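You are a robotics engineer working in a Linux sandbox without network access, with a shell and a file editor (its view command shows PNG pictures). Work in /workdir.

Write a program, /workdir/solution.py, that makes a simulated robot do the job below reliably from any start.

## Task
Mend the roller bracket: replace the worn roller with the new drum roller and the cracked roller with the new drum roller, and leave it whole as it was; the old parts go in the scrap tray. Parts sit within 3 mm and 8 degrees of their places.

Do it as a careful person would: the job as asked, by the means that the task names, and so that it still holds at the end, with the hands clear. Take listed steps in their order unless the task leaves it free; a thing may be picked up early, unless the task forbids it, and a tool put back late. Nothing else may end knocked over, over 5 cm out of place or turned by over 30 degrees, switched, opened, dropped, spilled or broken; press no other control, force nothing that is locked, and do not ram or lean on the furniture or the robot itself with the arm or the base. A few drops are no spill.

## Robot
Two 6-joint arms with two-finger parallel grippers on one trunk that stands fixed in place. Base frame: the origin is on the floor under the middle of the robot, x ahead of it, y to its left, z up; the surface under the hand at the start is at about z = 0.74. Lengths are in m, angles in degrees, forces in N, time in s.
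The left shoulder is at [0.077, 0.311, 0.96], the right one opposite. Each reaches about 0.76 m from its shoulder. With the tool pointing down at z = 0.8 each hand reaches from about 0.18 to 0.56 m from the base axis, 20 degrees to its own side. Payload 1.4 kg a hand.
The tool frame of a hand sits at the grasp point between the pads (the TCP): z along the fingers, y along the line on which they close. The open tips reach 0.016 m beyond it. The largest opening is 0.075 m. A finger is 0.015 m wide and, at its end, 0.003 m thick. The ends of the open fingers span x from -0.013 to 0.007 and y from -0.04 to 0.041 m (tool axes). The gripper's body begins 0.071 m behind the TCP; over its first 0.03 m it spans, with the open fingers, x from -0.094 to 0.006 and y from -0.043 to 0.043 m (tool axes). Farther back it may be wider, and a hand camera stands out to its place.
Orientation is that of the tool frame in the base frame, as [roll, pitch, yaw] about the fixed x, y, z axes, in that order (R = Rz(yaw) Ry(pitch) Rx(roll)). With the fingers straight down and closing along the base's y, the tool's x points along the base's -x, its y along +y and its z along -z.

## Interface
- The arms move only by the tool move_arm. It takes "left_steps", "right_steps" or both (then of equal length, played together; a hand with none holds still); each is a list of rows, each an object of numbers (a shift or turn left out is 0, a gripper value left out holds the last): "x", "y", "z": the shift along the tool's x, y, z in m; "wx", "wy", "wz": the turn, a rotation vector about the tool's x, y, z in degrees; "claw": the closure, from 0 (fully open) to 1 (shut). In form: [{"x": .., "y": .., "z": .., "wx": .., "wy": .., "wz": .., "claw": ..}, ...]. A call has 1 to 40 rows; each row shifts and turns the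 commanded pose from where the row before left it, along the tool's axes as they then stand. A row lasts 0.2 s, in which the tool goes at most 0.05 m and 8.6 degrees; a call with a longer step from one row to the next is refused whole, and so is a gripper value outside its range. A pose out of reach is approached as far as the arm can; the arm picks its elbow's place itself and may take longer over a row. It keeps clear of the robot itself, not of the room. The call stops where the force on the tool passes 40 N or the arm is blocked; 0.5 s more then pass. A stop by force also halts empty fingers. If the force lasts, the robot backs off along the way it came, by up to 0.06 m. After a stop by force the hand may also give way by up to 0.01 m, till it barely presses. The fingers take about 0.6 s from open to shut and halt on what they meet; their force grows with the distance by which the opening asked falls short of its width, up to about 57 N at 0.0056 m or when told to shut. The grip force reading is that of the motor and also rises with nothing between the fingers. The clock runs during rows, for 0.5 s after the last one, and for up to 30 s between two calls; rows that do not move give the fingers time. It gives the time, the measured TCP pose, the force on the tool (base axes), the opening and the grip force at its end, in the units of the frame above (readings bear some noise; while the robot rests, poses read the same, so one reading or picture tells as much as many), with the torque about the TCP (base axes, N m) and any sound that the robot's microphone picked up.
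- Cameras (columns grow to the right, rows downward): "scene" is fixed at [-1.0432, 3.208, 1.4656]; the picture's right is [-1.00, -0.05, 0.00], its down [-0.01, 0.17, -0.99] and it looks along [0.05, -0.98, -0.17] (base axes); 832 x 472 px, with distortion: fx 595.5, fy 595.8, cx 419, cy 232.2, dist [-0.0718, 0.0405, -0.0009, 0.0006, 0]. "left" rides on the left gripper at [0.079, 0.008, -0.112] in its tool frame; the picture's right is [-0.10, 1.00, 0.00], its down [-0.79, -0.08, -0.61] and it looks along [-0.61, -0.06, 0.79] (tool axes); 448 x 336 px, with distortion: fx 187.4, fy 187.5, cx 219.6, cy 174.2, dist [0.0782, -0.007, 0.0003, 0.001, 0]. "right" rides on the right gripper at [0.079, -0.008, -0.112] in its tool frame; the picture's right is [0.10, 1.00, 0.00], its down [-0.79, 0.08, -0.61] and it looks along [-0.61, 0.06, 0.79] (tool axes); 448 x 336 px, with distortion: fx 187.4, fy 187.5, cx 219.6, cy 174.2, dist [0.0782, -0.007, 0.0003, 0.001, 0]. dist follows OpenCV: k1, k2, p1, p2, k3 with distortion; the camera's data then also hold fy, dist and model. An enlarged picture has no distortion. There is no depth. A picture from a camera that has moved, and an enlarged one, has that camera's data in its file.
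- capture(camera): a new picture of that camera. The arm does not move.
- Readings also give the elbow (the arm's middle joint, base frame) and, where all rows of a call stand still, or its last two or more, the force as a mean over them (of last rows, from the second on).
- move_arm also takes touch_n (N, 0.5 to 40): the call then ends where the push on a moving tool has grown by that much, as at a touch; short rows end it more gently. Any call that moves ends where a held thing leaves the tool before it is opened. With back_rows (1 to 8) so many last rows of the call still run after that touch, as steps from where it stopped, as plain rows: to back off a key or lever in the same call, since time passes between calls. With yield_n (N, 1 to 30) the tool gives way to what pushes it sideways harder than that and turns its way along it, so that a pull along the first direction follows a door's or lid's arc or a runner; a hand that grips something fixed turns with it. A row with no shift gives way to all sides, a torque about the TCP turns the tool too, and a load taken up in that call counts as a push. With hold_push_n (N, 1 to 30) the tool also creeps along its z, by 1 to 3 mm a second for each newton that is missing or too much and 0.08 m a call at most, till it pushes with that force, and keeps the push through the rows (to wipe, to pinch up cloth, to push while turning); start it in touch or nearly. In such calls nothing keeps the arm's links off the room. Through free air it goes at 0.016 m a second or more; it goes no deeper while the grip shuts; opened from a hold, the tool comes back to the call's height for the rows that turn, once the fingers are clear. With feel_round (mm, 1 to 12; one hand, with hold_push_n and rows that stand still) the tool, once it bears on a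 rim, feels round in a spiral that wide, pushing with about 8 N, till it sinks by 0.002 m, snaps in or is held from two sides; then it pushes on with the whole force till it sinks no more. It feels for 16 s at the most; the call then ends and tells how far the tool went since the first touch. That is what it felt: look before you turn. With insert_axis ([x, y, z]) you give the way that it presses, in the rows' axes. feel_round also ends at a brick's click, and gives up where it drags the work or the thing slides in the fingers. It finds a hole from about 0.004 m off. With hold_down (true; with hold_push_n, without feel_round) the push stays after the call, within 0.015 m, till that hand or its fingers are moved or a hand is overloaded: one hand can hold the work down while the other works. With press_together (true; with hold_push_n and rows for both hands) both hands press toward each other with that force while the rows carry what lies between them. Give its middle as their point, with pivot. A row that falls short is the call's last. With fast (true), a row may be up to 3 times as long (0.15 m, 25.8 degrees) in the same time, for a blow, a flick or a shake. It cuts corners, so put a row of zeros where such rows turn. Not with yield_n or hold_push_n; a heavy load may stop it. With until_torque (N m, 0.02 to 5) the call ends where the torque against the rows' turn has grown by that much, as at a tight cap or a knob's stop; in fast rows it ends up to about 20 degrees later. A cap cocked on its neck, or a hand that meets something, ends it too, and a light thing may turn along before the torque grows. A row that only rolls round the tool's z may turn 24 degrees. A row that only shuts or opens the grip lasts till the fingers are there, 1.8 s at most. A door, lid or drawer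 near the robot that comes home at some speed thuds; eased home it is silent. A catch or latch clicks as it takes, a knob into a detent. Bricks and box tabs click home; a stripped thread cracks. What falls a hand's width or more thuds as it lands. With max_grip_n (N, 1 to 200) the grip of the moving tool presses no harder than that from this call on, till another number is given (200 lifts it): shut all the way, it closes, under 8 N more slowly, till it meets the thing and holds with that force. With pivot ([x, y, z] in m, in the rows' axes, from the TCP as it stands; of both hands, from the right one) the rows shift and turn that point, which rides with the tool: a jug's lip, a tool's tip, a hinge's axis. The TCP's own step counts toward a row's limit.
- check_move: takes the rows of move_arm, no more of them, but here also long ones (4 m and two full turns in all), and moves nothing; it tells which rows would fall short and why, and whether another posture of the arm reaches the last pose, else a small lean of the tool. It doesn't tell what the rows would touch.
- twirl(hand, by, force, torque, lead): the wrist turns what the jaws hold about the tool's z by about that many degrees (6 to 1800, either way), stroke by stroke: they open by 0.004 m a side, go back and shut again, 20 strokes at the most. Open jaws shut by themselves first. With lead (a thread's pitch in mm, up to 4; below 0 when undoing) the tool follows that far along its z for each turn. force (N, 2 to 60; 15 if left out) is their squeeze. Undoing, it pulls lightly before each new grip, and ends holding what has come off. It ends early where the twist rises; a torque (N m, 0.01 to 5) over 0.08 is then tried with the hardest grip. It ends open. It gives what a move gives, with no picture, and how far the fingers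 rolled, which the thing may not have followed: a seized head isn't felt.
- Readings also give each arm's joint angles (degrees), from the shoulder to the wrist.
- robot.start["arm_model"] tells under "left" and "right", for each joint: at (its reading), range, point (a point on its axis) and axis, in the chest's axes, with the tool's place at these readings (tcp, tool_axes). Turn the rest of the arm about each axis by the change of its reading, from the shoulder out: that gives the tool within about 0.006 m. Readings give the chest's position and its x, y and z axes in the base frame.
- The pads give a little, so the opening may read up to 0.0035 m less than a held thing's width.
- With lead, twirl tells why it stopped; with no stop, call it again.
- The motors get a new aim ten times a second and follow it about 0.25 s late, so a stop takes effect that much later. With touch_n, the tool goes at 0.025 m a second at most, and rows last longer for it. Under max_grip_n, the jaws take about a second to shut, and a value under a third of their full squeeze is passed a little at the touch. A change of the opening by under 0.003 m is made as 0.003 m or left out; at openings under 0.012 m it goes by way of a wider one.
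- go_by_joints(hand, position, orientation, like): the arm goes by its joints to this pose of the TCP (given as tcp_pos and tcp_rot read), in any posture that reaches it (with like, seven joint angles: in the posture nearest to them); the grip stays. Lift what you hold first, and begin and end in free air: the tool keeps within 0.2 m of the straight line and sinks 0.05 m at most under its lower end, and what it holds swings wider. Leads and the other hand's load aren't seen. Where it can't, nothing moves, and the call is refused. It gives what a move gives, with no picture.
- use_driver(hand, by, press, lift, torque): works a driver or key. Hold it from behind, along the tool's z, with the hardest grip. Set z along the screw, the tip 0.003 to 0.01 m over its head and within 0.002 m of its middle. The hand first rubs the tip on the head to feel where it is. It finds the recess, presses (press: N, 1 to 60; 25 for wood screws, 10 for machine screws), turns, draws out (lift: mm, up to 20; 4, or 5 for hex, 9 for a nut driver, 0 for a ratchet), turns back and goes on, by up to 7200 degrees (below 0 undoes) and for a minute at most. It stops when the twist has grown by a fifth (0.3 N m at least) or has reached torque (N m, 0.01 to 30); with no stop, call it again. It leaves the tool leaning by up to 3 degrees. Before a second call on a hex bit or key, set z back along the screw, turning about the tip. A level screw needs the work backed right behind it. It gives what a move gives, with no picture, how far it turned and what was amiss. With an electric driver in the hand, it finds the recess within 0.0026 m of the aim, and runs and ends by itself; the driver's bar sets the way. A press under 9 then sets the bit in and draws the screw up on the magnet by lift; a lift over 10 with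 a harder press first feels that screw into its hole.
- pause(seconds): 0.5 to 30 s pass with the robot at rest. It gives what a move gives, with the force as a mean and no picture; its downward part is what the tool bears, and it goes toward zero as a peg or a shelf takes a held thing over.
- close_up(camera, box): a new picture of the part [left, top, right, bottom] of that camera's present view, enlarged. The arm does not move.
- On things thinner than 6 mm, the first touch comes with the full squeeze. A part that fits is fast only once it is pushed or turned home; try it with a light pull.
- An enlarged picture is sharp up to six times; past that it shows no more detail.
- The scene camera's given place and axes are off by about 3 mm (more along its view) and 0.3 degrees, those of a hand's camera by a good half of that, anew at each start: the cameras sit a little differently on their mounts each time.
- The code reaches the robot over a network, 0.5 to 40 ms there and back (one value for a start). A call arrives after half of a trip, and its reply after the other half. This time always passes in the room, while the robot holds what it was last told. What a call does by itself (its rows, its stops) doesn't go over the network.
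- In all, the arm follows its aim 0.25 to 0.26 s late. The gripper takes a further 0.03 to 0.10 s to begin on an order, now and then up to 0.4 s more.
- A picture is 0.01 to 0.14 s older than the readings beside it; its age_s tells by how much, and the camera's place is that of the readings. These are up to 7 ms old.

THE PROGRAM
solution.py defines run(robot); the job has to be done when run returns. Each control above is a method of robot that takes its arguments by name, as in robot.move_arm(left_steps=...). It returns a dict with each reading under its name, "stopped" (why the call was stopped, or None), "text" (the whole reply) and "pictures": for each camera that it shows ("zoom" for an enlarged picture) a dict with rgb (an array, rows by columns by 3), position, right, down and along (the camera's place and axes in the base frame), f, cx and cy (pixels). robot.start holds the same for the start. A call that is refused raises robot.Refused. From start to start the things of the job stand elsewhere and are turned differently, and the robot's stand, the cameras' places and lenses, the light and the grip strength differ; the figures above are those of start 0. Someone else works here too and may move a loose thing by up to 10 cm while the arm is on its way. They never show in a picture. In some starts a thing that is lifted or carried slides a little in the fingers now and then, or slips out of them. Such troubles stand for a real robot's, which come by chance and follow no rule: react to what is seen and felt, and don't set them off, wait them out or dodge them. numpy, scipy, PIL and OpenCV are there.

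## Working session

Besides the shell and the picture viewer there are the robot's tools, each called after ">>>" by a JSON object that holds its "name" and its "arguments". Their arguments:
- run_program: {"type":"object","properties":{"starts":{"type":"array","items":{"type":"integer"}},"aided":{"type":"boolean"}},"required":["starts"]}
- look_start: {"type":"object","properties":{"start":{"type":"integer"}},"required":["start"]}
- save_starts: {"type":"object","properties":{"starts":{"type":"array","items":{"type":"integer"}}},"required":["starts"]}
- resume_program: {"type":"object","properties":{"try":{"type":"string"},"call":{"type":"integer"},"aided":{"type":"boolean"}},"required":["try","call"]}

Start 0 reads:
time: 0.0
left_tcp_pos: [0.2627, 0.4649, 0.9644]
left_tcp_rot: [179.7, -0.9, -179.2]
left_wrist_force: [-1.0, 0.3, 0.4]
left_moment: [0.02, 0.02, 0.02]
left_gripper_width: 0.075
left_gripper_force: 0.1
left_joint angles: [-33.4, 6.1, 0.0, 101.8, 72.6, 90.7, -32.6]
left_elbow: [0.1, 0.3269, 1.222]
right_tcp_pos: [0.298, -0.1452, 1.0148]
right_tcp_rot: [178.8, -0.1, -179.1]
right_wrist_force: [-0.5, -0.3, -0.3]
right_moment: [0.02, -0.04, -0.02]
right_gripper_width: 0.075
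right_gripper_force: 0.0
right_joint angles: [28.2, 11.0, 0.0, 84.6, 84.0, 88.9, 27.3]
right_elbow: [0.1219, -0.2672, 1.2191]
chest position: [0.0, 0.0, 0.9601]
chest axes: [[1.0, 0.0004, 0.0], [-0.0004, 1.0, 0.0], [0.0, 0.0, 1.0]]
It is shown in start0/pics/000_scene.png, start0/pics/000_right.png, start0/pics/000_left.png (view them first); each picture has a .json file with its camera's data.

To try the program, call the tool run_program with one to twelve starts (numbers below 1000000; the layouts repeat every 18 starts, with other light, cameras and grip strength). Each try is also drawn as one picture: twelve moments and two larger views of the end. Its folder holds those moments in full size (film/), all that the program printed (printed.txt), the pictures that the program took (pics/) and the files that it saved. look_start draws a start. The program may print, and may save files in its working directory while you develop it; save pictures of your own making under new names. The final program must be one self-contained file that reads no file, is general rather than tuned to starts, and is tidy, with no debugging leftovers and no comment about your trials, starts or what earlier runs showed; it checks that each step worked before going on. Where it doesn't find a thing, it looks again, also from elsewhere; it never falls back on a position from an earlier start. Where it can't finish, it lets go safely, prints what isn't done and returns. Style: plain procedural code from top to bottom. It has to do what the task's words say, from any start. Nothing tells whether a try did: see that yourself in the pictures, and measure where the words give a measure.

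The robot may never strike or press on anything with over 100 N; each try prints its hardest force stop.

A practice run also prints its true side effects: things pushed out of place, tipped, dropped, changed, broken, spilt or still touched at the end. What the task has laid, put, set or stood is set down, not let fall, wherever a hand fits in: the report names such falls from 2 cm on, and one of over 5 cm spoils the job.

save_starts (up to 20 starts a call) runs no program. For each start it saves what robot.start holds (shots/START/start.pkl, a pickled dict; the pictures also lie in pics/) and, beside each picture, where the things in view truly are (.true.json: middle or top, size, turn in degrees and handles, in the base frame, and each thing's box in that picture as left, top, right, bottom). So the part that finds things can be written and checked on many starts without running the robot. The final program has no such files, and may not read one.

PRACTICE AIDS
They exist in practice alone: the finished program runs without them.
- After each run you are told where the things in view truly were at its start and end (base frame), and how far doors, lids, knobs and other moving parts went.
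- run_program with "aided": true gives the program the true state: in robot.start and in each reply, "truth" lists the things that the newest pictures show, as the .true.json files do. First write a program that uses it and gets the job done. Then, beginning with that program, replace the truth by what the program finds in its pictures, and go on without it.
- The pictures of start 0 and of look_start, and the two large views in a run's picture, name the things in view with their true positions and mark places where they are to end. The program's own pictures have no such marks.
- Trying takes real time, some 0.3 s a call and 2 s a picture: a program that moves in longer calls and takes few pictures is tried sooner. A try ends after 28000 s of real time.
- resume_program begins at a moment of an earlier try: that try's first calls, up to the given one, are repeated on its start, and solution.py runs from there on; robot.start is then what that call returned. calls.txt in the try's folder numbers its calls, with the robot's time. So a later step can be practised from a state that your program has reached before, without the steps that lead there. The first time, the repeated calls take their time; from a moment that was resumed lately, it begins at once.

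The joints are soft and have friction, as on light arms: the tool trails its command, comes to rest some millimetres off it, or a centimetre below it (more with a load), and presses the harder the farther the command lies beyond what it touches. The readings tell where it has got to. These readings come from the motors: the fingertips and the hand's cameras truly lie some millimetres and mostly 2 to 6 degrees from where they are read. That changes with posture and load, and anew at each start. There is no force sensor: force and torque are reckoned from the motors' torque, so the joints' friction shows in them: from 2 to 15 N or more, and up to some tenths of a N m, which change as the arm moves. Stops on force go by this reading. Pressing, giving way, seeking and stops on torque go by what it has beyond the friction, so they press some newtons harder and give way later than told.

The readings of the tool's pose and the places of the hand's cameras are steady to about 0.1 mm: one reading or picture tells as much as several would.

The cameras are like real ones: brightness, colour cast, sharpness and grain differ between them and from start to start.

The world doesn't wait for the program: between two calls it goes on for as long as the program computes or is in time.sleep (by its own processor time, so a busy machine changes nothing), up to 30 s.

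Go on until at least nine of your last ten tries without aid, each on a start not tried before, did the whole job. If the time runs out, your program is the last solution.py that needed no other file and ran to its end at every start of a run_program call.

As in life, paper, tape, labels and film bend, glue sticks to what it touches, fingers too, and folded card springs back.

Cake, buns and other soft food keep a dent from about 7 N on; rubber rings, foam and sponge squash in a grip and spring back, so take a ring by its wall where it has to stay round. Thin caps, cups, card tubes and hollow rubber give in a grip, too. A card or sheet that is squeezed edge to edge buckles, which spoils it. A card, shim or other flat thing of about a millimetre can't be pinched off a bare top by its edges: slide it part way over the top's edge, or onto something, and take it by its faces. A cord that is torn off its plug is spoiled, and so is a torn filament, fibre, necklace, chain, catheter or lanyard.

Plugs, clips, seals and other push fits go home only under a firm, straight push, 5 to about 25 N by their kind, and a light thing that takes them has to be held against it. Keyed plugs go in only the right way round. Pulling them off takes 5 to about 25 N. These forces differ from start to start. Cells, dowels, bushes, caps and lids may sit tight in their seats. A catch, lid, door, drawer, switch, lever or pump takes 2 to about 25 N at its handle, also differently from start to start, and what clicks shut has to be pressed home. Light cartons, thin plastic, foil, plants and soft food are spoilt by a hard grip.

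```bash
cd /workdir; ls -laR . | head -50; for f in start0/pics/*.json; do echo $f; cat $f; echo; done; nproc; python3 -V
```

```text
.:
total 16
drwxr-xr-x  4 agent agent 4096 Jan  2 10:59 .
drwxr-xr-x 22 root  root  4096 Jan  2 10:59 ..
drwxr-xr-x  2 agent agent 4096 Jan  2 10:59 pics
drwxr-xr-x  3 agent agent 4096 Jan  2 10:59 start0

./pics:
total 8
drwxr-xr-x 2 agent agent 4096 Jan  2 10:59 .
drwxr-xr-x 4 agent agent 4096 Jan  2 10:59 ..

./start0:
total 12
drwxr-xr-x 3 agent agent 4096 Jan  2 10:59 .
drwxr-xr-x 4 agent agent 4096 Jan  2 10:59 ..
drwxr-xr-x 2 agent agent 4096 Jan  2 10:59 pics

./start0/pics:
total 1064
drwxr-xr-x 2 agent agent   4096 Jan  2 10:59 .
drwxr-xr-x 3 agent agent   4096 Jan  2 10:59 ..
-rw-r--r-- 1 agent agent    275 Jan  1  1970 000_left.json
-rw-r--r-- 1 agent agent 184841 Jan  1  1970 000_left.png
-rw-r--r-- 1 agent agent    274 Jan  1  1970 000_right.json
-rw-r--r-- 1 agent agent 233871 Jan  1  1970 000_right.png
-rw-r--r-- 1 agent agent    278 Jan  1  1970 000_scene.json
-rw-r--r-- 1 agent agent 639680 Jan  1  1970 000_scene.png
start0/pics/000_left.json
{"position": [0.1851, 0.4719, 1.0782], "right": [0.0834, 0.9966, 0.0029], "down": [0.7973, -0.0685, 0.5996], "along": [0.5977, -0.0478, -0.8003], "f": 187.4, "cx": 219.6, "cy": 174.2, "fy": 187.5, "dist": [0.0782, -0.007, 0.0003, 0.001, 0], "model": "radial", "age_s": 0.031}
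start0/pics/000_right.json
{"position": [0.2195, -0.1568, 1.1277], "right": [-0.1132, 0.9933, 0.0212], "down": [0.7873, 0.0767, 0.6117], "along": [0.606, 0.0859, -0.7908], "f": 187.4, "cx": 219.6, "cy": 174.2, "fy": 187.5, "dist": [0.0782, -0.007, 0.0003, 0.001, 0], "model": "radial", "age_s": 0.031}
start0/pics/000_scene.json
{"position": [-1.0432, 3.208, 1.4656], "right": [-0.9985, -0.0544, 0.0], "down": [-0.0092, 0.1681, -0.9857], "along": [0.0536, -0.9843, -0.1684], "f": 595.5, "cx": 419.0, "cy": 232.2, "fy": 595.8, "dist": [-0.0718, 0.0405, -0.0009, 0.0006, 0], "model": "radial", "age_s": 0.043}
2
Python 3.13.15
```

View /workdir/start0/pics/000_scene.png

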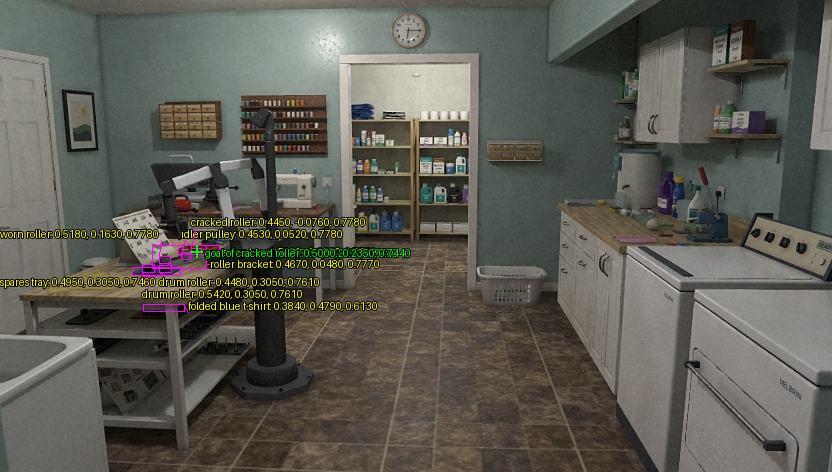

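View /workdir/start0/pics/000_right.png

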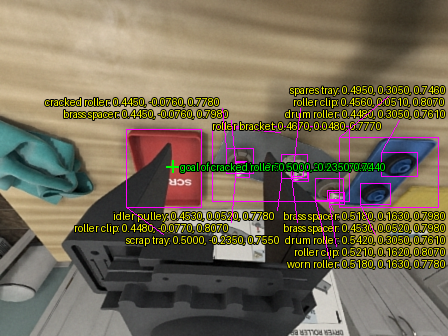

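View /workdir/start0/pics/000_left.png

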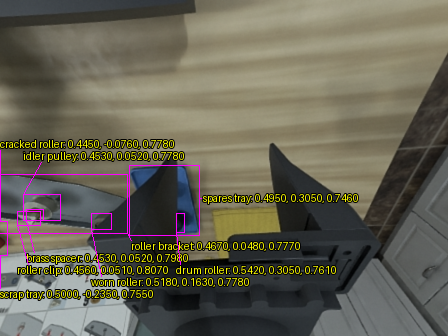

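>>> {"name": "save_starts", "arguments": {"starts": [0,1,2,3,4,5,6,7,8,9,10,11,12,13,14,15,16,17]}}

```text
shots/0: start.pkl, pics/000_scene.true.json, pics/000_right.true.json, pics/000_left.true.json
shots/1: start.pkl, pics/000_scene.true.json, pics/000_right.true.json, pics/000_left.true.json
shots/2: start.pkl, pics/000_scene.true.json, pics/000_right.true.json, pics/000_left.true.json
shots/3: start.pkl, pics/000_scene.true.json, pics/000_right.true.json, pics/000_left.true.json
shots/4: start.pkl, pics/000_scene.true.json, pics/000_right.true.json, pics/000_left.true.json
shots/5: start.pkl, pics/000_scene.true.json, pics/000_right.true.json, pics/000_left.true.json
shots/6: start.pkl, pics/000_scene.true.json, pics/000_right.true.json, pics/000_left.true.json
shots/7: start.pkl, pics/000_scene.true.json, pics/000_right.true.json, pics/000_left.true.json
shots/8: start.pkl, pics/000_scene.true.json, pics/000_right.true.json, pics/000_left.true.json
shots/9: start.pkl, pics/000_scene.true.json, pics/000_right.true.json, pics/000_left.true.json
shots/10: start.pkl, pics/000_scene.true.json, pics/000_right.true.json, pics/000_left.true.json
shots/11: start.pkl, pics/000_scene.true.json, pics/000_right.true.json, pics/000_left.true.json
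shots/12: start.pkl, pics/000_scene.true.json, pics/000_right.true.json, pics/000_left.true.json
shots/13: start.pkl, pics/000_scene.true.json, pics/000_right.true.json, pics/000_left.true.json
shots/14: start.pkl, pics/000_scene.true.json, pics/000_right.true.json, pics/000_left.true.json
shots/15: start.pkl, pics/000_scene.true.json, pics/000_right.true.json, pics/000_left.true.json
shots/16: start.pkl, pics/000_scene.true.json, pics/000_right.true.json, pics/000_left.true.json
shots/17: start.pkl, pics/000_scene.true.json, pics/000_right.true.json, pics/000_left.true.json
```

```bash
cd /workdir; ls -R shots/0; cat shots/0/pics/000_right.true.json; echo; cat shots/0/pics/000_scene.true.json; python3 -c "
import pickle
s=pickle.load(open('shots/0/start.pkl','rb'))
for k,v in s.items():
    if k=='pictures':
        for c,p in v.items(): print(c,{a:(b.shape if hasattr(b,'shape') else b) for a,b in p.items()})
    else: print(k,':',v)
"
```

```text
shots/0:
pics
start.pkl

shots/0/pics:
000_left.json
000_left.png
000_left.true.json
000_right.json
000_right.png
000_right.true.json
000_scene.json
000_scene.png
000_scene.true.json
{"time_s": 0.0, "things": [{"name": "roller bracket", "centre": [0.467, 0.048, 0.777], "size": [0.34, 0.125, 0.074], "yaw": -107.0, "tilt": 0, "foot_top_z": [0.74, 0.814], "box": [212, 126, 349, 201]}, {"name": "drum roller", "centre": [0.448, 0.305, 0.761], "size": [0.058, 0.058, 0.034], "yaw": -90.0, "tilt": 0, "foot_top_z": [0.744, 0.778], "box": [381, 152, 417, 176]}, {"name": "brass spacer", "centre": [0.518, 0.163, 0.798], "size": [0.025, 0.024, 0.007], "yaw": -107.0, "tilt": 0, "foot_top_z": [0.795, 0.802], "box": [327, 190, 339, 199]}, {"name": "idler pulley", "centre": [0.453, 0.052, 0.778], "size": [0.05, 0.048, 0.034], "yaw": -107.0,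 "tilt": 0, "foot_top_z": [0.761, 0.795], "box": [281, 154, 307, 178]}, {"name": "brass spacer", "centre": [0.453, 0.052, 0.798], "size": [0.025, 0.024, 0.007], "yaw": -107.0, "tilt": 0, "foot_top_z": [0.795, 0.802], "box": [291, 166, 303, 176]}, {"name": "drum roller", "centre": [0.542, 0.305, 0.761], "size": [0.058, 0.058, 0.034], "yaw": -90.0, "tilt": 0, "foot_top_z": [0.744, 0.778], "box": [360, 183, 390, 204]}, {"name": "brass spacer", "centre": [0.445, -0.076, 0.798], "size": [0.025, 0.024, 0.007], "yaw": -107.0, "tilt": 0, "foot_top_z": [0.795, 0.802], "box": [235, 161, 246, 170]}, {"name": "roller clip", "centre": [0.521, 0.162, 0.807], "size": [0.031, 0.027, 0.009], "yaw": -107.0, "tilt": 0, "foot_top_z": [0.803, 0.812], "box": [329, 192, 344, 204]}, {"name": "roller clip", "centre": [0.456, 0.051, 0.807], "size": [0.031, 0.027, 0.009], "yaw": -107.0, "tilt": 0, "foot_top_z": [0.803, 0.812], "box": [293, 168, 308, 181]}, {"name": "roller clip", "centre": [0.448, -0.077, 0.807], "size": [0.031, 0.027, 0.009], "yaw": -107.0, "tilt": 0, "foot_top_z": [0.803, 0.812], "box": [235, 162, 249, 177]}, {"name": "worn roller", "centre": [0.518, 0.163, 0.778], "size": [0.058, 0.058, 0.034], "yaw": -107.0, "tilt": 0, "foot_top_z": [0.761, 0.795], "box": [315, 178, 343, 200]}, {"name": "cracked roller", "centre": [0.445, -0.076, 0.778], "size": [0.058, 0.058, 0.034], "yaw": -107.0, "tilt": 0, "foot_top_z": [0.761, 0.795], "box": [226, 148, 253, 173]}, {"name": "scrap", "top": [0.5, -0.235, 0.744], "size": [0.142, 0.202], "yaw": -89.0}, {"name": "scrap tray", "centre": [0.5, -0.235, 0.755], "size": [0.15, 0.21, 0.03], "yaw": -89.0, "tilt": 0, "foot_top_z": [0.74, 0.77], "box": [126, 129, 201, 207]}, {"name": "spares tray", "centre": [0.495, 0.305, 0.746], "size": [0.12, 0.21,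 0.012], "yaw": -90.0, "tilt": 0, "foot_top_z": [0.74, 0.752], "box": [339, 137, 438, 207]}, {"name": "folded blue t-shirt", "centre": [0.384, 0.479, 0.613], "size": [0.163, 0.178, 0.02], "yaw": -89.0, "tilt": 0, "foot_top_z": [0.601, 0.625]}]}
{"time_s": 0.0, "things": [{"name": "roller bracket", "centre": [0.467, 0.048, 0.777], "size": [0.34, 0.125, 0.074], "yaw": -107.0, "tilt": 0, "foot_top_z": [0.74, 0.814], "box": [152, 245, 206, 268]}, {"name": "drum roller", "centre": [0.448, 0.305, 0.761], "size": [0.058, 0.058, 0.034], "yaw": -90.0, "tilt": 0, "foot_top_z": [0.744, 0.778], "box": [159, 265, 171, 272]}, {"name": "brass spacer", "centre": [0.518, 0.163, 0.798], "size": [0.025, 0.024, 0.007], "yaw": -107.0, "tilt": 0, "foot_top_z": [0.795, 0.802]}, {"name": "idler pulley", "centre": [0.453, 0.052, 0.778], "size": [0.05, 0.048, 0.034], "yaw": -107.0, "tilt": 0, "foot_top_z": [0.761, 0.795], "box": [181, 252, 190, 259]}, {"name": "brass spacer", "centre": [0.453, 0.052, 0.798], "size": [0.025, 0.024, 0.007], "yaw": -107.0, "tilt": 0, "foot_top_z": [0.795, 0.802]}, {"name": "drum roller", "centre": [0.542, 0.305, 0.761], "size": [0.058, 0.058, 0.034], "yaw": -90.0, "tilt": 0, "foot_top_z": [0.744, 0.778], "box": [142, 264, 154, 272]}, {"name": "brass spacer", "centre": [0.445, -0.076, 0.798], "size": [0.025, 0.024, 0.007], "yaw": -107.0, "tilt": 0, "foot_top_z": [0.795, 0.802]}, {"name": "roller clip", "centre": [0.521, 0.162, 0.807], "size": [0.031, 0.027, 0.009], "yaw": -107.0, "tilt": 0, "foot_top_z": [0.803, 0.812]}, {"name": "roller clip", "centre": [0.456, 0.051, 0.807], "size": [0.031, 0.027, 0.009], "yaw": -107.0, "tilt": 0, "foot_top_z": [0.803, 0.812]}, {"name": "roller clip", "centre": [0.448, -0.077, 0.807], "size": [0.031, 0.027, 0.009], "yaw": -107.0, "tilt":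 0, "foot_top_z": [0.803, 0.812]}, {"name": "worn roller", "centre": [0.518, 0.163, 0.778], "size": [0.058, 0.058, 0.034], "yaw": -107.0, "tilt": 0, "foot_top_z": [0.761, 0.795], "box": [159, 256, 170, 263]}, {"name": "cracked roller", "centre": [0.445, -0.076, 0.778], "size": [0.058, 0.058, 0.034], "yaw": -107.0, "tilt": 0, "foot_top_z": [0.761, 0.795], "box": [191, 248, 201, 254]}, {"name": "scrap", "top": [0.5, -0.235, 0.744], "size": [0.142, 0.202], "yaw": -89.0}, {"name": "scrap tray", "centre": [0.5, -0.235, 0.755], "size": [0.15, 0.21, 0.03], "yaw": -89.0, "tilt": 0, "foot_top_z": [0.74, 0.77], "box": [178, 245, 219, 254]}, {"name": "spares tray", "centre": [0.495, 0.305, 0.746], "size": [0.12, 0.21, 0.012], "yaw": -90.0, "tilt": 0, "foot_top_z": [0.74, 0.752], "box": [132, 267, 180, 275]}, {"name": "folded blue t-shirt", "centre": [0.384, 0.479, 0.613], "size": [0.163, 0.178, 0.02], "yaw": -89.0, "tilt": 0, "foot_top_z": [0.601, 0.625], "box": [143, 304, 184, 311]}]}stopped : None
text : time: 0.0
left_tcp_pos: [0.2627, 0.4649, 0.9644]
left_tcp_rot: [179.7, -0.9, -179.2]
left_wrist_force: [-1.0, 0.3, 0.4]
left_moment: [0.02, 0.02, 0.02]
left_gripper_width: 0.075
left_gripper_force: 0.1
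left_joint angles: [-33.4, 6.1, 0.0, 101.8, 72.6, 90.7, -32.6]
left_elbow: [0.1, 0.3269, 1.222]
right_tcp_pos: [0.298, -0.1452, 1.0148]
right_tcp_rot: [178.8, -0.1, -179.1]
right_wrist_force: [-0.5, -0.3, -0.3]
right_moment: [0.02, -0.04, -0.02]
right_gripper_width: 0.075
right_gripper_force: 0.0
right_joint angles: [28.2, 11.0, 0.0, 84.6, 84.0, 88.9, 27.3]
right_elbow: [0.1219, -0.2672, 1.2191]
chest position: [0.0, 0.0, 0.9601]
chest axes: [[1.0, 0.0004, 0.0], [-0.0004, 1.0, 0.0], [0.0, 0.0, 1.0]]
time : 0.0
left_tcp_pos : [0.2627, 0.4649, 0.9644]
left_tcp_rot : [179.7, -0.9, -179.2]
left_wrist_force : [-1.0, 0.3, 0.4]
left_moment : [0.02, 0.02, 0.02]
left_gripper_width : 0.075
left_gripper_force : 0.1
left_joint angles : [-33.4, 6.1, 0.0, 101.8, 72.6, 90.7, -32.6]
left_elbow : [0.1, 0.3269, 1.222]
right_tcp_pos : [0.298, -0.1452, 1.0148]
right_tcp_rot : [178.8, -0.1, -179.1]
right_wrist_force : [-0.5, -0.3, -0.3]
right_moment : [0.02, -0.04, -0.02]
right_gripper_width : 0.075
right_gripper_force : 0.0
right_joint angles : [28.2, 11.0, 0.0, 84.6, 84.0, 88.9, 27.3]
right_elbow : [0.1219, -0.2672, 1.2191]
chest position : [0.0, 0.0, 0.9601]
chest axes : [[1.0, 0.0004, 0.0], [-0.0004, 1.0, 0.0], [0.0, 0.0, 1.0]]
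scene {'position': (3,), 'right': (3,), 'down': (3,), 'along': (3,), 'f': 595.5, 'cx': 419.0, 'cy': 232.2, 'fy': 595.8, 'dist': (5,), 'model': 'radial', 'age_s': 0.043, 'rgb': (472, 832, 3)}
right {'position': (3,), 'right': (3,), 'down': (3,), 'along': (3,), 'f': 187.4, 'cx': 219.6, 'cy': 174.2, 'fy': 187.5, 'dist': (5,), 'model': 'radial', 'age_s': 0.031, 'rgb': (336, 448, 3)}
left {'position': (3,), 'right': (3,), 'down': (3,), 'along': (3,), 'f': 187.4, 'cx': 219.6, 'cy': 174.2, 'fy': 187.5, 'dist': (5,), 'model': 'radial', 'age_s': 0.031, 'rgb': (336, 448, 3)}
arm_model : {'left': {'at': [-33.44, 6.12, 0.0, 101.83, 72.64, 90.69, -32.62], 'range': [[-148.0, 173.0], [-88.0, 118.0], [0.0, 0.0], [2.0, 175.0], [-88.0, 88.0], [2.0, 178.0], [-118.0, 118.0]], 'point': [[0.06, 0.3, -0.0409], [0.0767, 0.311, 0.0], [0.0767, 0.311, 0.0], [0.1002, 0.3265, 0.2625], [0.3101, 0.4651, 0.2441], [0.3424, 0.4865, 0.1697], [0.3089, 0.4649, 0.1348]], 'axis': [[0.0, 0.0, -1.0], [-0.551, 0.8345, 0.0], [0.0, 0.0, 0.0], [-0.551, 0.8345, 0.0], [-0.551, 0.8345, 0.0], [0.8344, 0.551, -0.0104], [0.0153, -0.0044, 0.9999]], 'slides': [False, False, False, False, False, False, False], 'tcp': [0.2629, 0.4648, 0.0045], 'tool_axes': [[-0.9998, -0.0143, 0.0152], [-0.0142, 0.9999, 0.0046], [-0.0153, 0.0044, -0.9999]]}, 'right': {'at': [28.22, 11.0, 0.0, 84.58, 83.98, 88.86, 27.32], 'range': [[-148.0, 173.0], [-88.0, 118.0], [0.0, 0.0], [2.0, 175.0], [-88.0, 88.0], [2.0, 178.0], [-118.0, 118.0]], 'point': [[0.06, -0.3, -0.0409], [0.0776, -0.2905, 0.0], [0.0776, -0.2905, 0.0], [0.122, -0.2667, 0.2592], [0.342, -0.1486, 0.295], [0.3773, -0.1297, 0.2213], [0.3424, -0.1476, 0.1858]], 'axis': [[0.0, 0.0, 1.0], [-0.4729, 0.8811, 0.0], [0.0, 0.0, 0.0], [-0.4729, 0.8811, 0.0], [-0.4729, 0.8811, 0.0], [-0.8811, -0.4729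, -0.0077], [-0.0026, 0.0211, -0.9998]], 'slides': [False, False, False, False, False, False, False], 'tcp': [0.2981, -0.1456, 0.0549], 'tool_axes': [[-0.9999, -0.0159, 0.0023], [-0.0158, 0.9997, 0.0211], [-0.0026, 0.0211, -0.9998]]}}
```

```bash
cd /workdir; cat > /tmp/l.py <<'E'
import json,pickle,glob
for i in range(18):
    th={}
    allt=[]
    for c in ['scene','right','left']:
        t=json.load(open(f'shots/{i}/pics/000_{c}.true.json'))['things']
        for x in t:
            key=(x['name'],tuple(x.get('centre',x.get('top'))))
            th[key]=x
    s=pickle.load(open(f'shots/{i}/start.pkl','rb'))
    print('---',i,s['left_tcp_pos'],s['right_tcp_pos'],s['chest position'],s['pictures']['scene']['position'],s['pictures']['scene']['f'],s['pictures']['left']['f'],s['pictures']['left']['rgb'].shape)
    for k in sorted(th):
        x=th[k]
        if k[0] in('brass spacer','scrap'):continue
        print('   ',k[0],k[1],x['size'],x['yaw'])
E
python3 /tmp/l.py
```

```text
--- 0 [0.2627, 0.4649, 0.9644] [0.298, -0.1452, 1.0148] [0.0, 0.0, 0.9601] [-1.0432  3.208   1.4656] 595.5 187.4 (336, 448, 3)
    cracked roller (0.445, -0.076, 0.778) [0.058, 0.058, 0.034] -107.0
    drum roller (0.448, 0.305, 0.761) [0.058, 0.058, 0.034] -90.0
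    drum roller (0.542, 0.305, 0.761) [0.058, 0.058, 0.034] -90.0
    folded blue t-shirt (0.384, 0.479, 0.613) [0.163, 0.178, 0.02] -89.0
    idler pulley (0.453, 0.052, 0.778) [0.05, 0.048, 0.034] -107.0
    roller bracket (0.467, 0.048, 0.777) [0.34, 0.125, 0.074] -107.0
    roller clip (0.448, -0.077, 0.807) [0.031, 0.027, 0.009] -107.0
    roller clip (0.456, 0.051, 0.807) [0.031, 0.027, 0.009] -107.0
    roller clip (0.521, 0.162, 0.807) [0.031, 0.027, 0.009] -107.0
    scrap tray (0.5, -0.235, 0.755) [0.15, 0.21, 0.03] -89.0
    spares tray (0.495, 0.305, 0.746) [0.12, 0.21, 0.012] -90.0
    worn roller (0.518, 0.163, 0.778) [0.058, 0.058, 0.034] -107.0
--- 1 [0.2307, 0.5021, 0.9648] [0.2583, -0.0799, 0.9921] [-0.0, 0.0001, 0.9602] [-0.808  -2.2204  1.8645] 571.6 187.4 (336, 448, 3)
    cracked roller (0.441, 0.023, 0.778) [0.058, 0.058, 0.034] -114.0
    drum roller (0.548, 0.405, 0.761) [0.058, 0.058, 0.034] -90.0
    drum roller (0.642, 0.405, 0.761) [0.058, 0.058, 0.034] -90.0
    idler pulley (0.464, 0.15, 0.778) [0.05, 0.048, 0.034] -114.0
    roller bracket (0.479, 0.143, 0.777) [0.34, 0.125, 0.074] -114.0
    roller clip (0.444, 0.022, 0.807) [0.031, 0.027, 0.009] -114.0
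    roller clip (0.467, 0.148, 0.807) [0.031, 0.027, 0.009] -114.0
    scrap tray (0.616, -0.175, 0.755) [0.15, 0.21, 0.03] -95.0
    spares tray (0.595, 0.405, 0.746) [0.12, 0.21, 0.012] -90.0
    worn roller (0.543, 0.251, 0.778) [0.058, 0.058, 0.034] -114.0
--- 2 [0.2704, 0.4561, 1.0073] [0.3018, -0.1365, 0.9669] [0.0001, -0.0001, 0.96] [ 0.0581 -0.9986  2.2472] 364.6 187.4 (336, 448, 3)
    cracked roller (0.511, -0.095, 0.778) [0.058, 0.058, 0.034] -81.0
    drum roller (0.555, 0.31, 0.761) [0.058, 0.058, 0.034] -88.0
    drum roller (0.649, 0.314, 0.761) [0.058, 0.058, 0.034] -88.0
    idler pulley (0.462, 0.023, 0.778) [0.05, 0.048, 0.034] -81.0
    roller bracket (0.477, 0.026, 0.777) [0.34, 0.125, 0.074] -81.0
    roller clip (0.465, 0.024, 0.807) [0.031, 0.027, 0.009] -81.0
    roller clip (0.474, 0.152, 0.807) [0.031, 0.027, 0.009] -81.0
    roller clip (0.515, -0.095, 0.807) [0.031, 0.027, 0.009] -81.0
    scrap tray (0.595, -0.26, 0.755) [0.15, 0.21, 0.03] -87.0
    spares tray (0.602, 0.312, 0.746) [0.12, 0.21, 0.012] -88.0
    worn roller (0.471, 0.151, 0.778) [0.058, 0.058, 0.034] -81.0
--- 3 [0.2578, 0.0963, 1.0] [0.2976, -0.1487, 0.967] [0.0001, -0.0001, 0.96] [-0.3591 -1.921   1.4094] 512.6 187.4 (336, 448, 3)
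    cracked roller (0.48, -0.073, 0.778) [0.058, 0.058, 0.034] -59.0
    drum roller (0.499, 0.298, 0.761) [0.058, 0.058, 0.034] -90.0
    drum roller (0.593, 0.299, 0.761) [0.058, 0.058, 0.034] -90.0
    idler pulley (0.39, 0.019, 0.778) [0.05, 0.048, 0.034] -59.0
    roller bracket (0.403, 0.027, 0.777) [0.34, 0.125, 0.074] -59.0
    roller clip (0.355, 0.144, 0.807) [0.031, 0.027, 0.009] -59.0
    roller clip (0.393, 0.021, 0.807) [0.031, 0.027, 0.009] -59.0
    roller clip (0.483, -0.071, 0.807) [0.031, 0.027, 0.009] -59.0
    scrap tray (0.545, -0.25, 0.755) [0.15, 0.21, 0.03] -90.0
    spares tray (0.546, 0.298, 0.746) [0.12, 0.21, 0.012] -90.0
    worn roller (0.352, 0.142, 0.778) [0.058, 0.058, 0.034] -59.0
--- 4 [0.2971, 0.1561, 0.9678] [0.2641, -0.0791, 1.0004] [-0.0, 0.0, 0.9601] [-0.1699 -1.1851  2.1339] 414.1 187.4 (336, 448, 3)
    cracked roller (0.58, 0.044, 0.778) [0.058, 0.058, 0.034] -39.0
    drum roller (0.558, 0.358, 0.761) [0.058, 0.058, 0.034] -86.0
    drum roller (0.652, 0.364, 0.761) [0.058, 0.058, 0.034] -86.0
    idler pulley (0.464, 0.1, 0.778) [0.05, 0.048, 0.034] -39.0
    roller bracket (0.474, 0.112, 0.777) [0.34, 0.125, 0.074] -39.0
    roller clip (0.389, 0.205, 0.807) [0.031, 0.027, 0.009] -39.0
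    roller clip (0.466, 0.103, 0.807) [0.031, 0.027, 0.009] -39.0
    roller clip (0.582, 0.046, 0.807) [0.031, 0.027, 0.009] -39.0
    spares tray (0.605, 0.361, 0.746) [0.12, 0.21, 0.012] -86.0
    worn roller (0.387, 0.203, 0.778) [0.058, 0.058, 0.034] -39.0
--- 5 [0.2658, 0.4553, 0.9862] [0.3093, -0.122, 0.969] [0.0001, 0.0001, 0.9599] [-0.7992 -2.3353  1.821 ] 577.2 187.4 (336, 448, 3)
    cracked roller (0.335, -0.071, 0.778) [0.058, 0.058, 0.034] -124.0
    drum roller (0.453, 0.307, 0.761) [0.058, 0.058, 0.034] -92.0
    drum roller (0.547, 0.304, 0.761) [0.058, 0.058, 0.034] -92.0
    idler pulley (0.381, 0.049, 0.778) [0.05, 0.048, 0.034] -124.0
    roller bracket (0.393, 0.041, 0.777) [0.34, 0.125, 0.074] -124.0
    roller clip (0.337, -0.073, 0.807) [0.031, 0.027, 0.009] -124.0
    roller clip (0.383, 0.047, 0.807) [0.031, 0.027, 0.009] -124.0
    roller clip (0.479, 0.134, 0.807) [0.031, 0.027, 0.009] -124.0
    scrap tray (0.525, -0.286, 0.755) [0.15, 0.21, 0.03] -86.0
    spares tray (0.5, 0.305, 0.746) [0.12, 0.21, 0.012] -92.0
    worn roller (0.476, 0.135, 0.778) [0.058, 0.058, 0.034] -124.0
--- 6 [0.2634, 0.4565, 0.9651] [0.3492, -0.1912, 0.9669] [0.0, -0.0001, 0.96] [-0.8214 -2.2814  1.8901] 582.1 187.4 (336, 448, 3)
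    cracked roller (0.474, -0.088, 0.778) [0.058, 0.058, 0.034] -94.0
    drum roller (0.453, 0.311, 0.761) [0.058, 0.058, 0.034] -93.0
    drum roller (0.546, 0.307, 0.761) [0.058, 0.058, 0.034] -93.0
    idler pulley (0.453, 0.039, 0.778) [0.05, 0.048, 0.034] -94.0
    roller bracket (0.469, 0.038, 0.777) [0.34, 0.125, 0.074] -94.0
    roller clip (0.456, 0.039, 0.807) [0.031, 0.027, 0.009] -94.0
    roller clip (0.478, -0.088, 0.807) [0.031, 0.027, 0.009] -94.0
    roller clip (0.495, 0.161, 0.807) [0.031, 0.027, 0.009] -94.0
    scrap tray (0.491, -0.241, 0.755) [0.15, 0.21, 0.03] -82.0
    spares tray (0.5, 0.309, 0.746) [0.12, 0.21, 0.012] -93.0Traceback (most recent call last):
  File "/tmp/l.py", line 15, in <module>
    print('   ',k[0],k[1],x['size'],x['yaw'])
                          ~^^^^^^^^
KeyError: 'size'
```

```bash
cd /workdir; python3 -c "
from PIL import Image
for part in range(3):
    W=Image.new('RGB',(448*4,336*3))
    for k,i in enumerate(range(part*6,part*6+6)):
        for j,c in enumerate(['right','left']):
            im=Image.open(f'shots/{i}/pics/000_{c}.png'); W.paste(im,(448*((k%2)*2+j),336*(k//2)))
    W.save(f'/tmp/m{part}.png')
"
```

```text
(no output)
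```

View /tmp/m0.png

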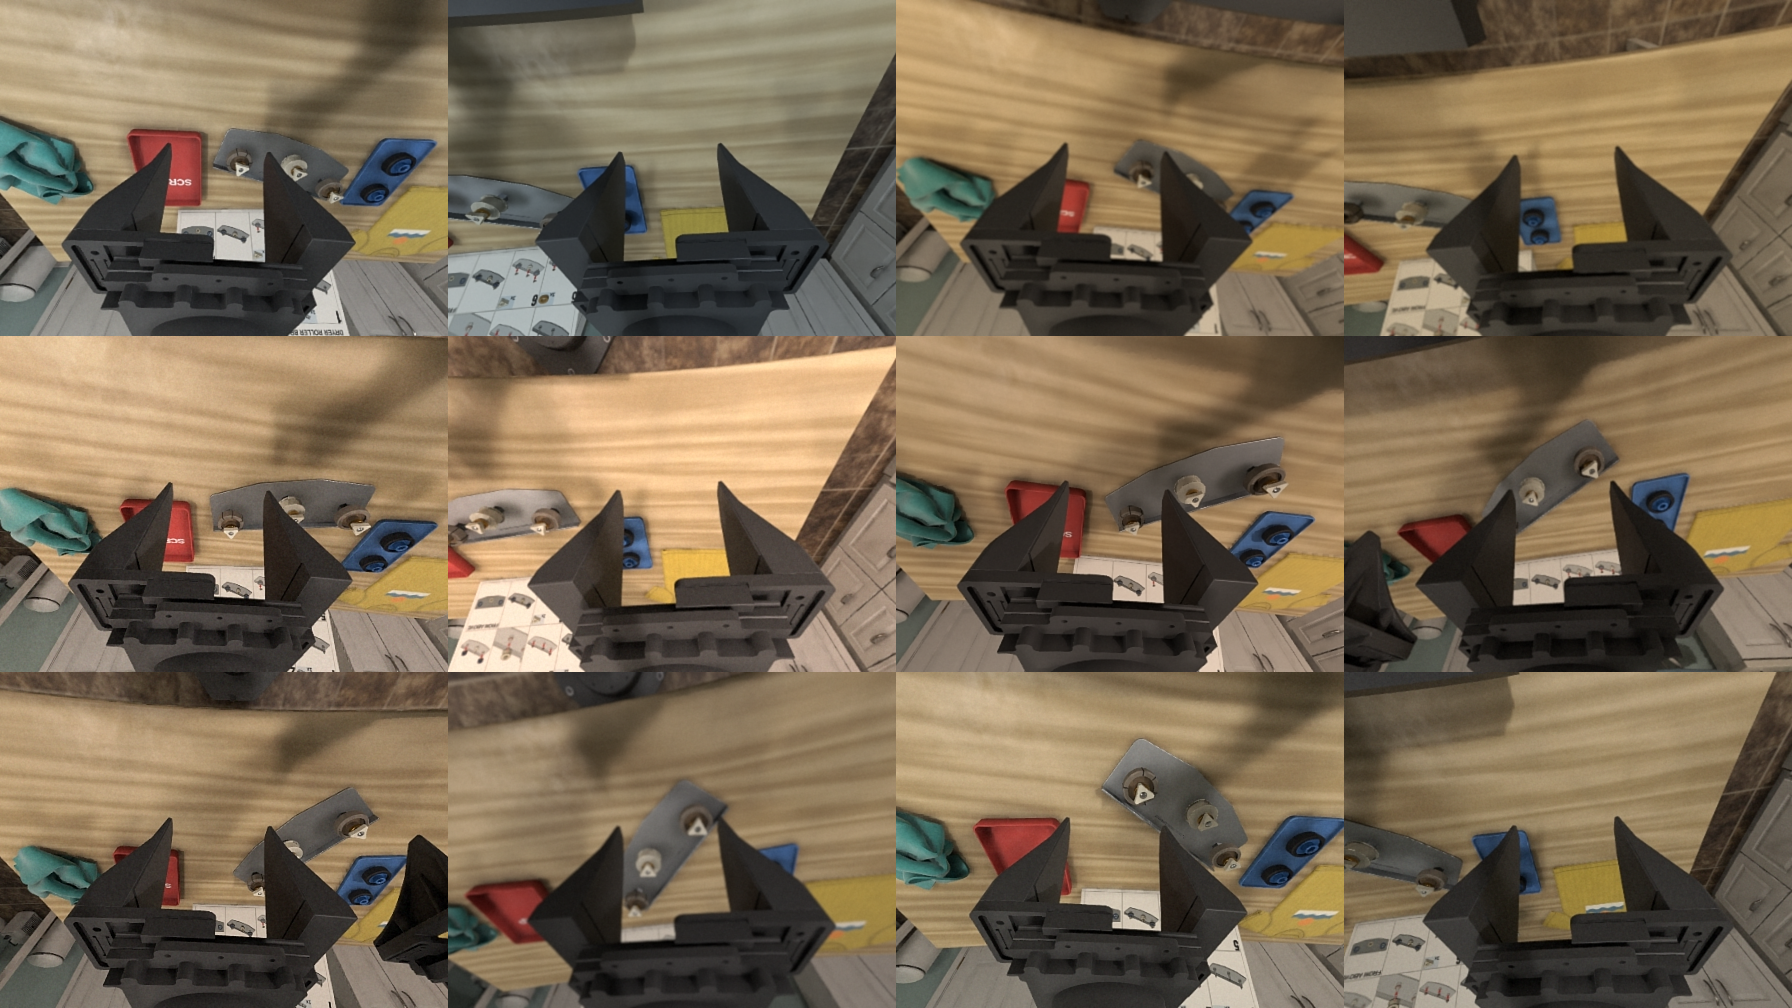

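```bash
cd /workdir; cat > /tmp/l.py <<'E'
import json,pickle,glob
for i in range(18):
    th={}
    for c in ['scene','right','left']:
        t=json.load(open(f'shots/{i}/pics/000_{c}.true.json'))['things']
        for x in t:
            key=(x['name'],tuple(x.get('centre',x.get('top',[0]))))
            th[key]=x
    s=pickle.load(open(f'shots/{i}/start.pkl','rb'))
    o=f"{i}: "
    for k in sorted(th):
        x=th[k]
        if k[0] in('brass spacer','scrap','roller clip','idler pulley'):continue
        o+=f"{k[0][:7]}{k[1][:2]}"+(f"y{x.get('yaw')} " if k[0] in('roller bracket','scrap tray','spares tray') else ' ')
    print(o, [th[k]['foot_top_z'] for k in th if k[0]=='roller bracket'])
    print('      L',s['left_tcp_pos'],'R',s['right_tcp_pos'],'cam',s['pictures']['scene']['position'])
E
python3 /tmp/l.py; python3 -c "
import json
for c in ['scene','right','left']:
  for x in json.load(open('/workdir/shots/6/pics/000_%s.true.json'%c))['things']:
    if 'size' not in x: print(x)
"
```

```text
0: cracked(0.445, -0.076) drum ro(0.448, 0.305) drum ro(0.542, 0.305) folded (0.384, 0.479) roller (0.467, 0.048)y-107.0 scrap t(0.5, -0.235)y-89.0 spares (0.495, 0.305)y-90.0 worn ro(0.518, 0.163)  [[0.74, 0.814]]
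      L [0.2627, 0.4649, 0.9644] R [0.298, -0.1452, 1.0148] cam [-1.0432  3.208   1.4656]
1: cracked(0.441, 0.023) drum ro(0.548, 0.405) drum ro(0.642, 0.405) roller (0.479, 0.143)y-114.0 scrap t(0.616, -0.175)y-95.0 spares (0.595, 0.405)y-90.0 worn ro(0.543, 0.251)  [[0.74, 0.814]]
      L [0.2307, 0.5021, 0.9648] R [0.2583, -0.0799, 0.9921] cam [-0.808  -2.2204  1.8645]
2: cracked(0.511, -0.095) drum ro(0.555, 0.31) drum ro(0.649, 0.314) roller (0.477, 0.026)y-81.0 scrap t(0.595, -0.26)y-87.0 spares (0.602, 0.312)y-88.0 worn ro(0.471, 0.151)  [[0.74, 0.814]]
      L [0.2704, 0.4561, 1.0073] R [0.3018, -0.1365, 0.9669] cam [ 0.0581 -0.9986  2.2472]
3: cracked(0.48, -0.073) drum ro(0.499, 0.298) drum ro(0.593, 0.299) roller (0.403, 0.027)y-59.0 scrap t(0.545, -0.25)y-90.0 spares (0.546, 0.298)y-90.0 worn ro(0.352, 0.142)  [[0.74, 0.814]]
      L [0.2578, 0.0963, 1.0] R [0.2976, -0.1487, 0.967] cam [-0.3591 -1.921   1.4094]
4: cracked(0.58, 0.044) drum ro(0.558, 0.358) drum ro(0.652, 0.364) roller (0.474, 0.112)y-39.0 spares (0.605, 0.361)y-86.0 worn ro(0.387, 0.203)  [[0.74, 0.814]]
      L [0.2971, 0.1561, 0.9678] R [0.2641, -0.0791, 1.0004] cam [-0.1699 -1.1851  2.1339]
5: cracked(0.335, -0.071) drum ro(0.453, 0.307) drum ro(0.547, 0.304) roller (0.393, 0.041)y-124.0 scrap t(0.525, -0.286)y-86.0 spares (0.5, 0.305)y-92.0 worn ro(0.476, 0.135)  [[0.74, 0.814]]
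      L [0.2658, 0.4553, 0.9862] R [0.3093, -0.122, 0.969] cam [-0.7992 -2.3353  1.821 ]
6: cracked(0.474, -0.088) drum ro(0.453, 0.311) drum ro(0.546, 0.307) roller (0.469, 0.038)y-94.0 scrap t(0.491, -0.241)y-82.0 spares (0.5, 0.309)y-93.0 teal to(0.493, -0.513) worn ro(0.492, 0.162)  [[0.74, 0.814]]
      L [0.2634, 0.4565, 0.9651] R [0.3492, -0.1912, 0.9669] cam [-0.8214 -2.2814  1.8901]
7: cracked(0.521, -0.097) drum ro(0.448, 0.305) drum ro(0.542, 0.305) roller (0.511, 0.029)y-92.0 scrap t(0.498, -0.263)y-92.0 spares (0.495, 0.305)y-90.0 worn ro(0.53, 0.153)  [[0.74, 0.814]]
      L [0.2642, 0.455, 0.9642] R [0.2896, -0.1662, 0.9926] cam [-0.1466 -1.498   1.3313]
8: cracked(0.429, -0.165) drum ro(0.445, 0.241) drum ro(0.539, 0.249) roller (0.419, -0.04)y-92.0 scrap t(0.495, -0.3)y-90.0 spares (0.492, 0.245)y-85.0 teal to(0.493, -0.563) worn ro(0.438, 0.085)  [[0.74, 0.814]]
      L [0.2842, 0.4204, 0.965] R [0.3394, -0.2721, 0.9671] cam [-0.8054 -1.9951  1.6004]
9: cone tr(0.435, -0.165) cracked(0.44, -0.018) drum ro(0.498, 0.355) drum ro(0.592, 0.355) roller (0.415, 0.105)y-85.0 scrap t(0.545, -0.188)y-79.0 spares (0.545, 0.355)y-90.0 worn ro(0.419, 0.231)  [[0.74, 0.814]]
      L [0.3022, 0.1443, 1.0047] R [0.315, -0.1007, 0.968] cam [-1.1145  3.1936  1.6576]
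10: cracked(0.455, 0.073) drum ro(0.448, 0.455) drum ro(0.542, 0.455) roller (0.462, 0.199)y-100.0 scrap t(0.497, -0.129)y-98.0 spares (0.495, 0.455)y-90.0 teal to(0.493, -0.363) worn ro(0.498, 0.32)  [[0.74, 0.814]]
      L [0.2751, 0.2831, 0.9662] R [0.2707, -0.0323, 0.9686] cam [-0.1138 -1.3278  1.4238]
11: cracked(0.352, -0.034) drum ro(0.447, 0.356) drum ro(0.541, 0.353) roller (0.356, 0.092)y-99.0 scrap t(0.492, -0.223)y-83.0 spares (0.494, 0.355)y-92.0 teal to(0.493, -0.463) worn ro(0.389, 0.213)  [[0.74, 0.814]]
      L [0.3344, 0.2144, 0.9673] R [0.311, -0.1213, 0.9677] cam [-0.616  -1.8358  1.7963]
12: cracked(0.392, -0.044) drum ro(0.451, 0.362) drum ro(0.545, 0.37) roller (0.39, 0.082)y-96.0 scrap t(0.492, -0.24)y-98.0 spares (0.498, 0.366)y-85.0 worn ro(0.418, 0.204)  [[0.74, 0.814]]
      L [0.2485, 0.4785, 1.0166] R [0.3214, -0.0941, 0.9685] cam [-0.2139 -1.449   1.5237]
13: cracked(0.456, -0.038) drum ro(0.444, 0.342) drum ro(0.538, 0.34) roller (0.433, 0.086)y-86.0 scrap t(0.527, -0.237)y-100.0 spares (0.491, 0.341)y-91.0 teal to(0.493, -0.463) worn ro(0.439, 0.211)  [[0.74, 0.814]]
      L [0.2937, 0.1585, 1.02] R [0.3115, -0.1127, 0.9684] cam [-0.555  -1.9038  1.626 ]
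14: cracked(0.501, -0.05) drum ro(0.451, 0.337) drum ro(0.545, 0.338) roller (0.481, 0.074)y-88.0 scrap t(0.577, -0.236)y-93.0 spares (0.498, 0.337)y-89.0 worn ro(0.49, 0.2)  [[0.74, 0.814]]
      L [0.2542, 0.4767, 0.9656] R [0.3079, -0.1222, 0.9894] cam [-0.4498 -1.5922  1.3573]
15: cracked(0.438, -0.106) drum ro(0.448, 0.305) drum ro(0.542, 0.305) roller (0.413, 0.017)y-85.0 scrap t(0.495, -0.25)y-90.0 spares (0.495, 0.305)y-90.0 teal to(0.493, -0.513) worn ro(0.418, 0.143)  [[0.74, 0.814]]
      L [0.2709, 0.4485, 0.9646] R [0.251, -0.4729, 1.0189] cam [-0.6979 -2.1252  1.2592]
16: cracked(0.485, -0.016) drum ro(0.444, 0.361) drum ro(0.538, 0.356) roller (0.425, 0.095)y-68.0 scrap t(0.495, -0.2)y-90.0 spares (0.491, 0.359)y-93.0 worn ro(0.392, 0.216)  [[0.74, 0.814]]
      L [0.3327, 0.2138, 0.9878] R [0.3189, -0.0913, 0.9688] cam [-0.2675 -2.2255  1.5611]
17: cracked(0.405, -0.039) drum ro(0.454, 0.345) drum ro(0.548, 0.352) roller (0.447, 0.079)y-116.0 scrap t(0.493, -0.236)y-87.0 spares (0.501, 0.349)y-86.0 teal to(0.493, -0.463) worn ro(0.515, 0.185)  [[0.74, 0.814]]
      L [0.2525, 0.4737, 0.9644] R [0.3014, -0.1373, 0.968] cam [-0.2333 -1.4753  1.4049]
{'name': 'teal towel', 'centre': [0.493, -0.513, 0.76], 'corners': [[0.435, -0.44, 0.753], [0.43, -0.612, 0.745], [0.629, -0.537, 0.743], [0.565, -0.429, 0.752]], 'top_z': 0.8, 'own_corners': [[0.414, -0.53, 0.743], [0.518, -0.437, 0.744], [0.629, -0.537, 0.743], [0.43, -0.612, 0.745]], 'lies_open': 0.31, 'box': [689, 317, 750, 352]}
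{'name': 'teal towel', 'centre': [0.493, -0.513, 0.76], 'corners': [[0.435, -0.44, 0.753], [0.43, -0.612, 0.745], [0.629, -0.537, 0.743], [0.565, -0.429, 0.752]], 'top_z': 0.8, 'own_corners': [[0.414, -0.53, 0.743], [0.518, -0.437, 0.744], [0.629, -0.537, 0.743], [0.43, -0.612, 0.745]], 'lies_open': 0.31, 'box': [-26, 79, 107, 193]}
{'name': 'teal towel', 'centre': [0.493, -0.513, 0.76], 'corners': [[0.435, -0.44, 0.753], [0.43, -0.612, 0.745], [0.629, -0.537, 0.743], [0.565, -0.429, 0.752]], 'top_z': 0.8, 'own_corners': [[0.414, -0.53, 0.743], [0.518, -0.437, 0.744], [0.629, -0.537, 0.743], [0.43, -0.612, 0.745]], 'lies_open': 0.31}
```

View /workdir/shots/2/pics/000_scene.png

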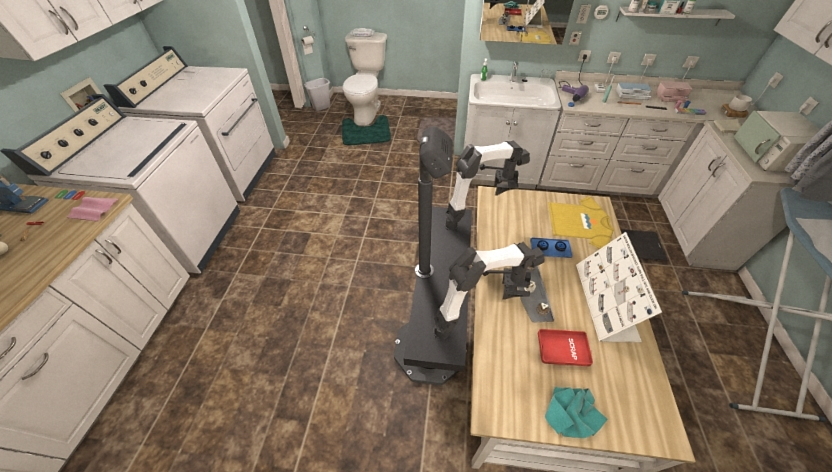

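```bash
mkdir -p /workdir/dev; cd /workdir; cat > dev/base.py <<'E'
import numpy as np, cv2, pickle, json
from scipy.spatial.transform import Rotation as Rot
from PIL import Image

def Rz(a): return Rot.from_euler('z',a,degrees=True).as_matrix()
def Ry(a): return Rot.from_euler('y',a,degrees=True).as_matrix()
def Rx(a): return Rot.from_euler('x',a,degrees=True).as_matrix()
DOWN=np.diag([-1.,1.,-1.])
def tool(yaw=0,lean=0,roll=0):
    # lean>0: fingers point forward
    return Rz(yaw)@Ry(-lean)@Rx(roll)@DOWN
def pose(r,h): return np.array(r[h+'_tcp_pos'],float), Rot.from_euler('xyz',r[h+'_tcp_rot'],degrees=True).as_matrix()
def rows_between(p0,R0,p1,R1,step=0.04,turn=8.0,claw=None):
    rv=Rot.from_matrix(R0.T@R1).as_rotvec(degrees=True)
    n=max(1,int(np.ceil(np.linalg.norm(p1-p0)/step)),int(np.ceil(np.linalg.norm(rv)/turn)))
    rows=[];R=R0
    for i in range(n):
        d=R.T@(p1-p0)/n
        row=dict(x=d[0],y=d[1],z=d[2],wx=rv[0]/n,wy=rv[1]/n,wz=rv[2]/n)
        row={k:float(v) for k,v in row.items()}
        if claw is not None: row['claw']=claw
        rows.append(row)
        R=R@Rot.from_rotvec(rv/n,degrees=True).as_matrix()
    return rows
class Bot:
    def __init__(s,robot):
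        s.robot=robot; s.r=robot.start; s.cmd={h:pose(s.r,h) for h in('left','right')}; s.log=[]
    def go(s,h,p=None,R=None,step=0.04,turn=8.0,claw=None,extra=0,**kw):
        p0,R0=s.cmd[h]
        p=p0 if p is None else np.array(p,float); R=R0 if R is None else R
        rows=rows_between(p0,R0,p,R,step,turn,claw)+[{'x':0.0}]*extra
        while rows:
            s.r=s.robot.move_arm(**{h+'_steps':rows[:40]},**kw); rows=rows[40:]
            if s.r['stopped']: break
        s.cmd[h]=(p,R)
        q,Q=pose(s.r,h)
        print(h,'cmd',p.round(4),'err mm',((q-p)*1000).round(1),'rot',Rot.from_matrix(Q@R.T).as_rotvec(degrees=True).round(1),'F',s.r[h+'_wrist_force'],'w',s.r[h+'_gripper_width'],s.r[h+'_gripper_force'],s.r['stopped'],list(s.r.get('pictures',{})))
        if s.r['stopped']: s.cmd[h]=(q,Q)
        return s.r
    def shot(s,cam,name,box=None):
        r=s.robot.capture(camera=cam) if box is None else s.robot.close_up(camera=cam,box=[int(b) for b in box])
        p=r['pictures']['zoom' if box is not None else cam]
        Image.fromarray(p['rgb']).save(name+'.png')
        d={k:v for k,v in r.items() if k!='pictures'}; d['pic']=p; d['reading']={k:v for k,v in s.r.items() if k!='pictures'}
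        pickle.dump(d,open(name+'.pkl','wb'))
        return p
E
cat > dev/e1.py <<'E'
def run(robot):
    b=Bot(robot)
    b.go('right',[0.45,-0.03,1.0],tool(0,45))
    print(b.r['text'])
    b.shot('right','sheet')
    for i,box in enumerate([[100,0,330,170],[130,40,230,115],[220,40,320,115],[130,100,230,175],[220,100,320,175]]):
        p=b.shot('right',f'sheetz{i}',box)
        print({k:(v.shape if k=='rgb' else v) for k,v in p.items()})
    b.go('right',[0.45,-0.076,0.90],tool(0,0))
    b.shot('right','a')
    b.shot('right','az',[150,40,300,152])
    b.go('right',[0.44,-0.076,0.84],tool(0,0))
    b.shot('right','b')
    b.shot('right','bz',[150,40,300,152])
    b.go('right',[0.35,-0.076,0.82],tool(0,40))
    b.shot('right','c')
    b.shot('right','cz',[150,60,300,172])
E
cat dev/base.py dev/e1.py > solution.py
```

```text
(no output)
```

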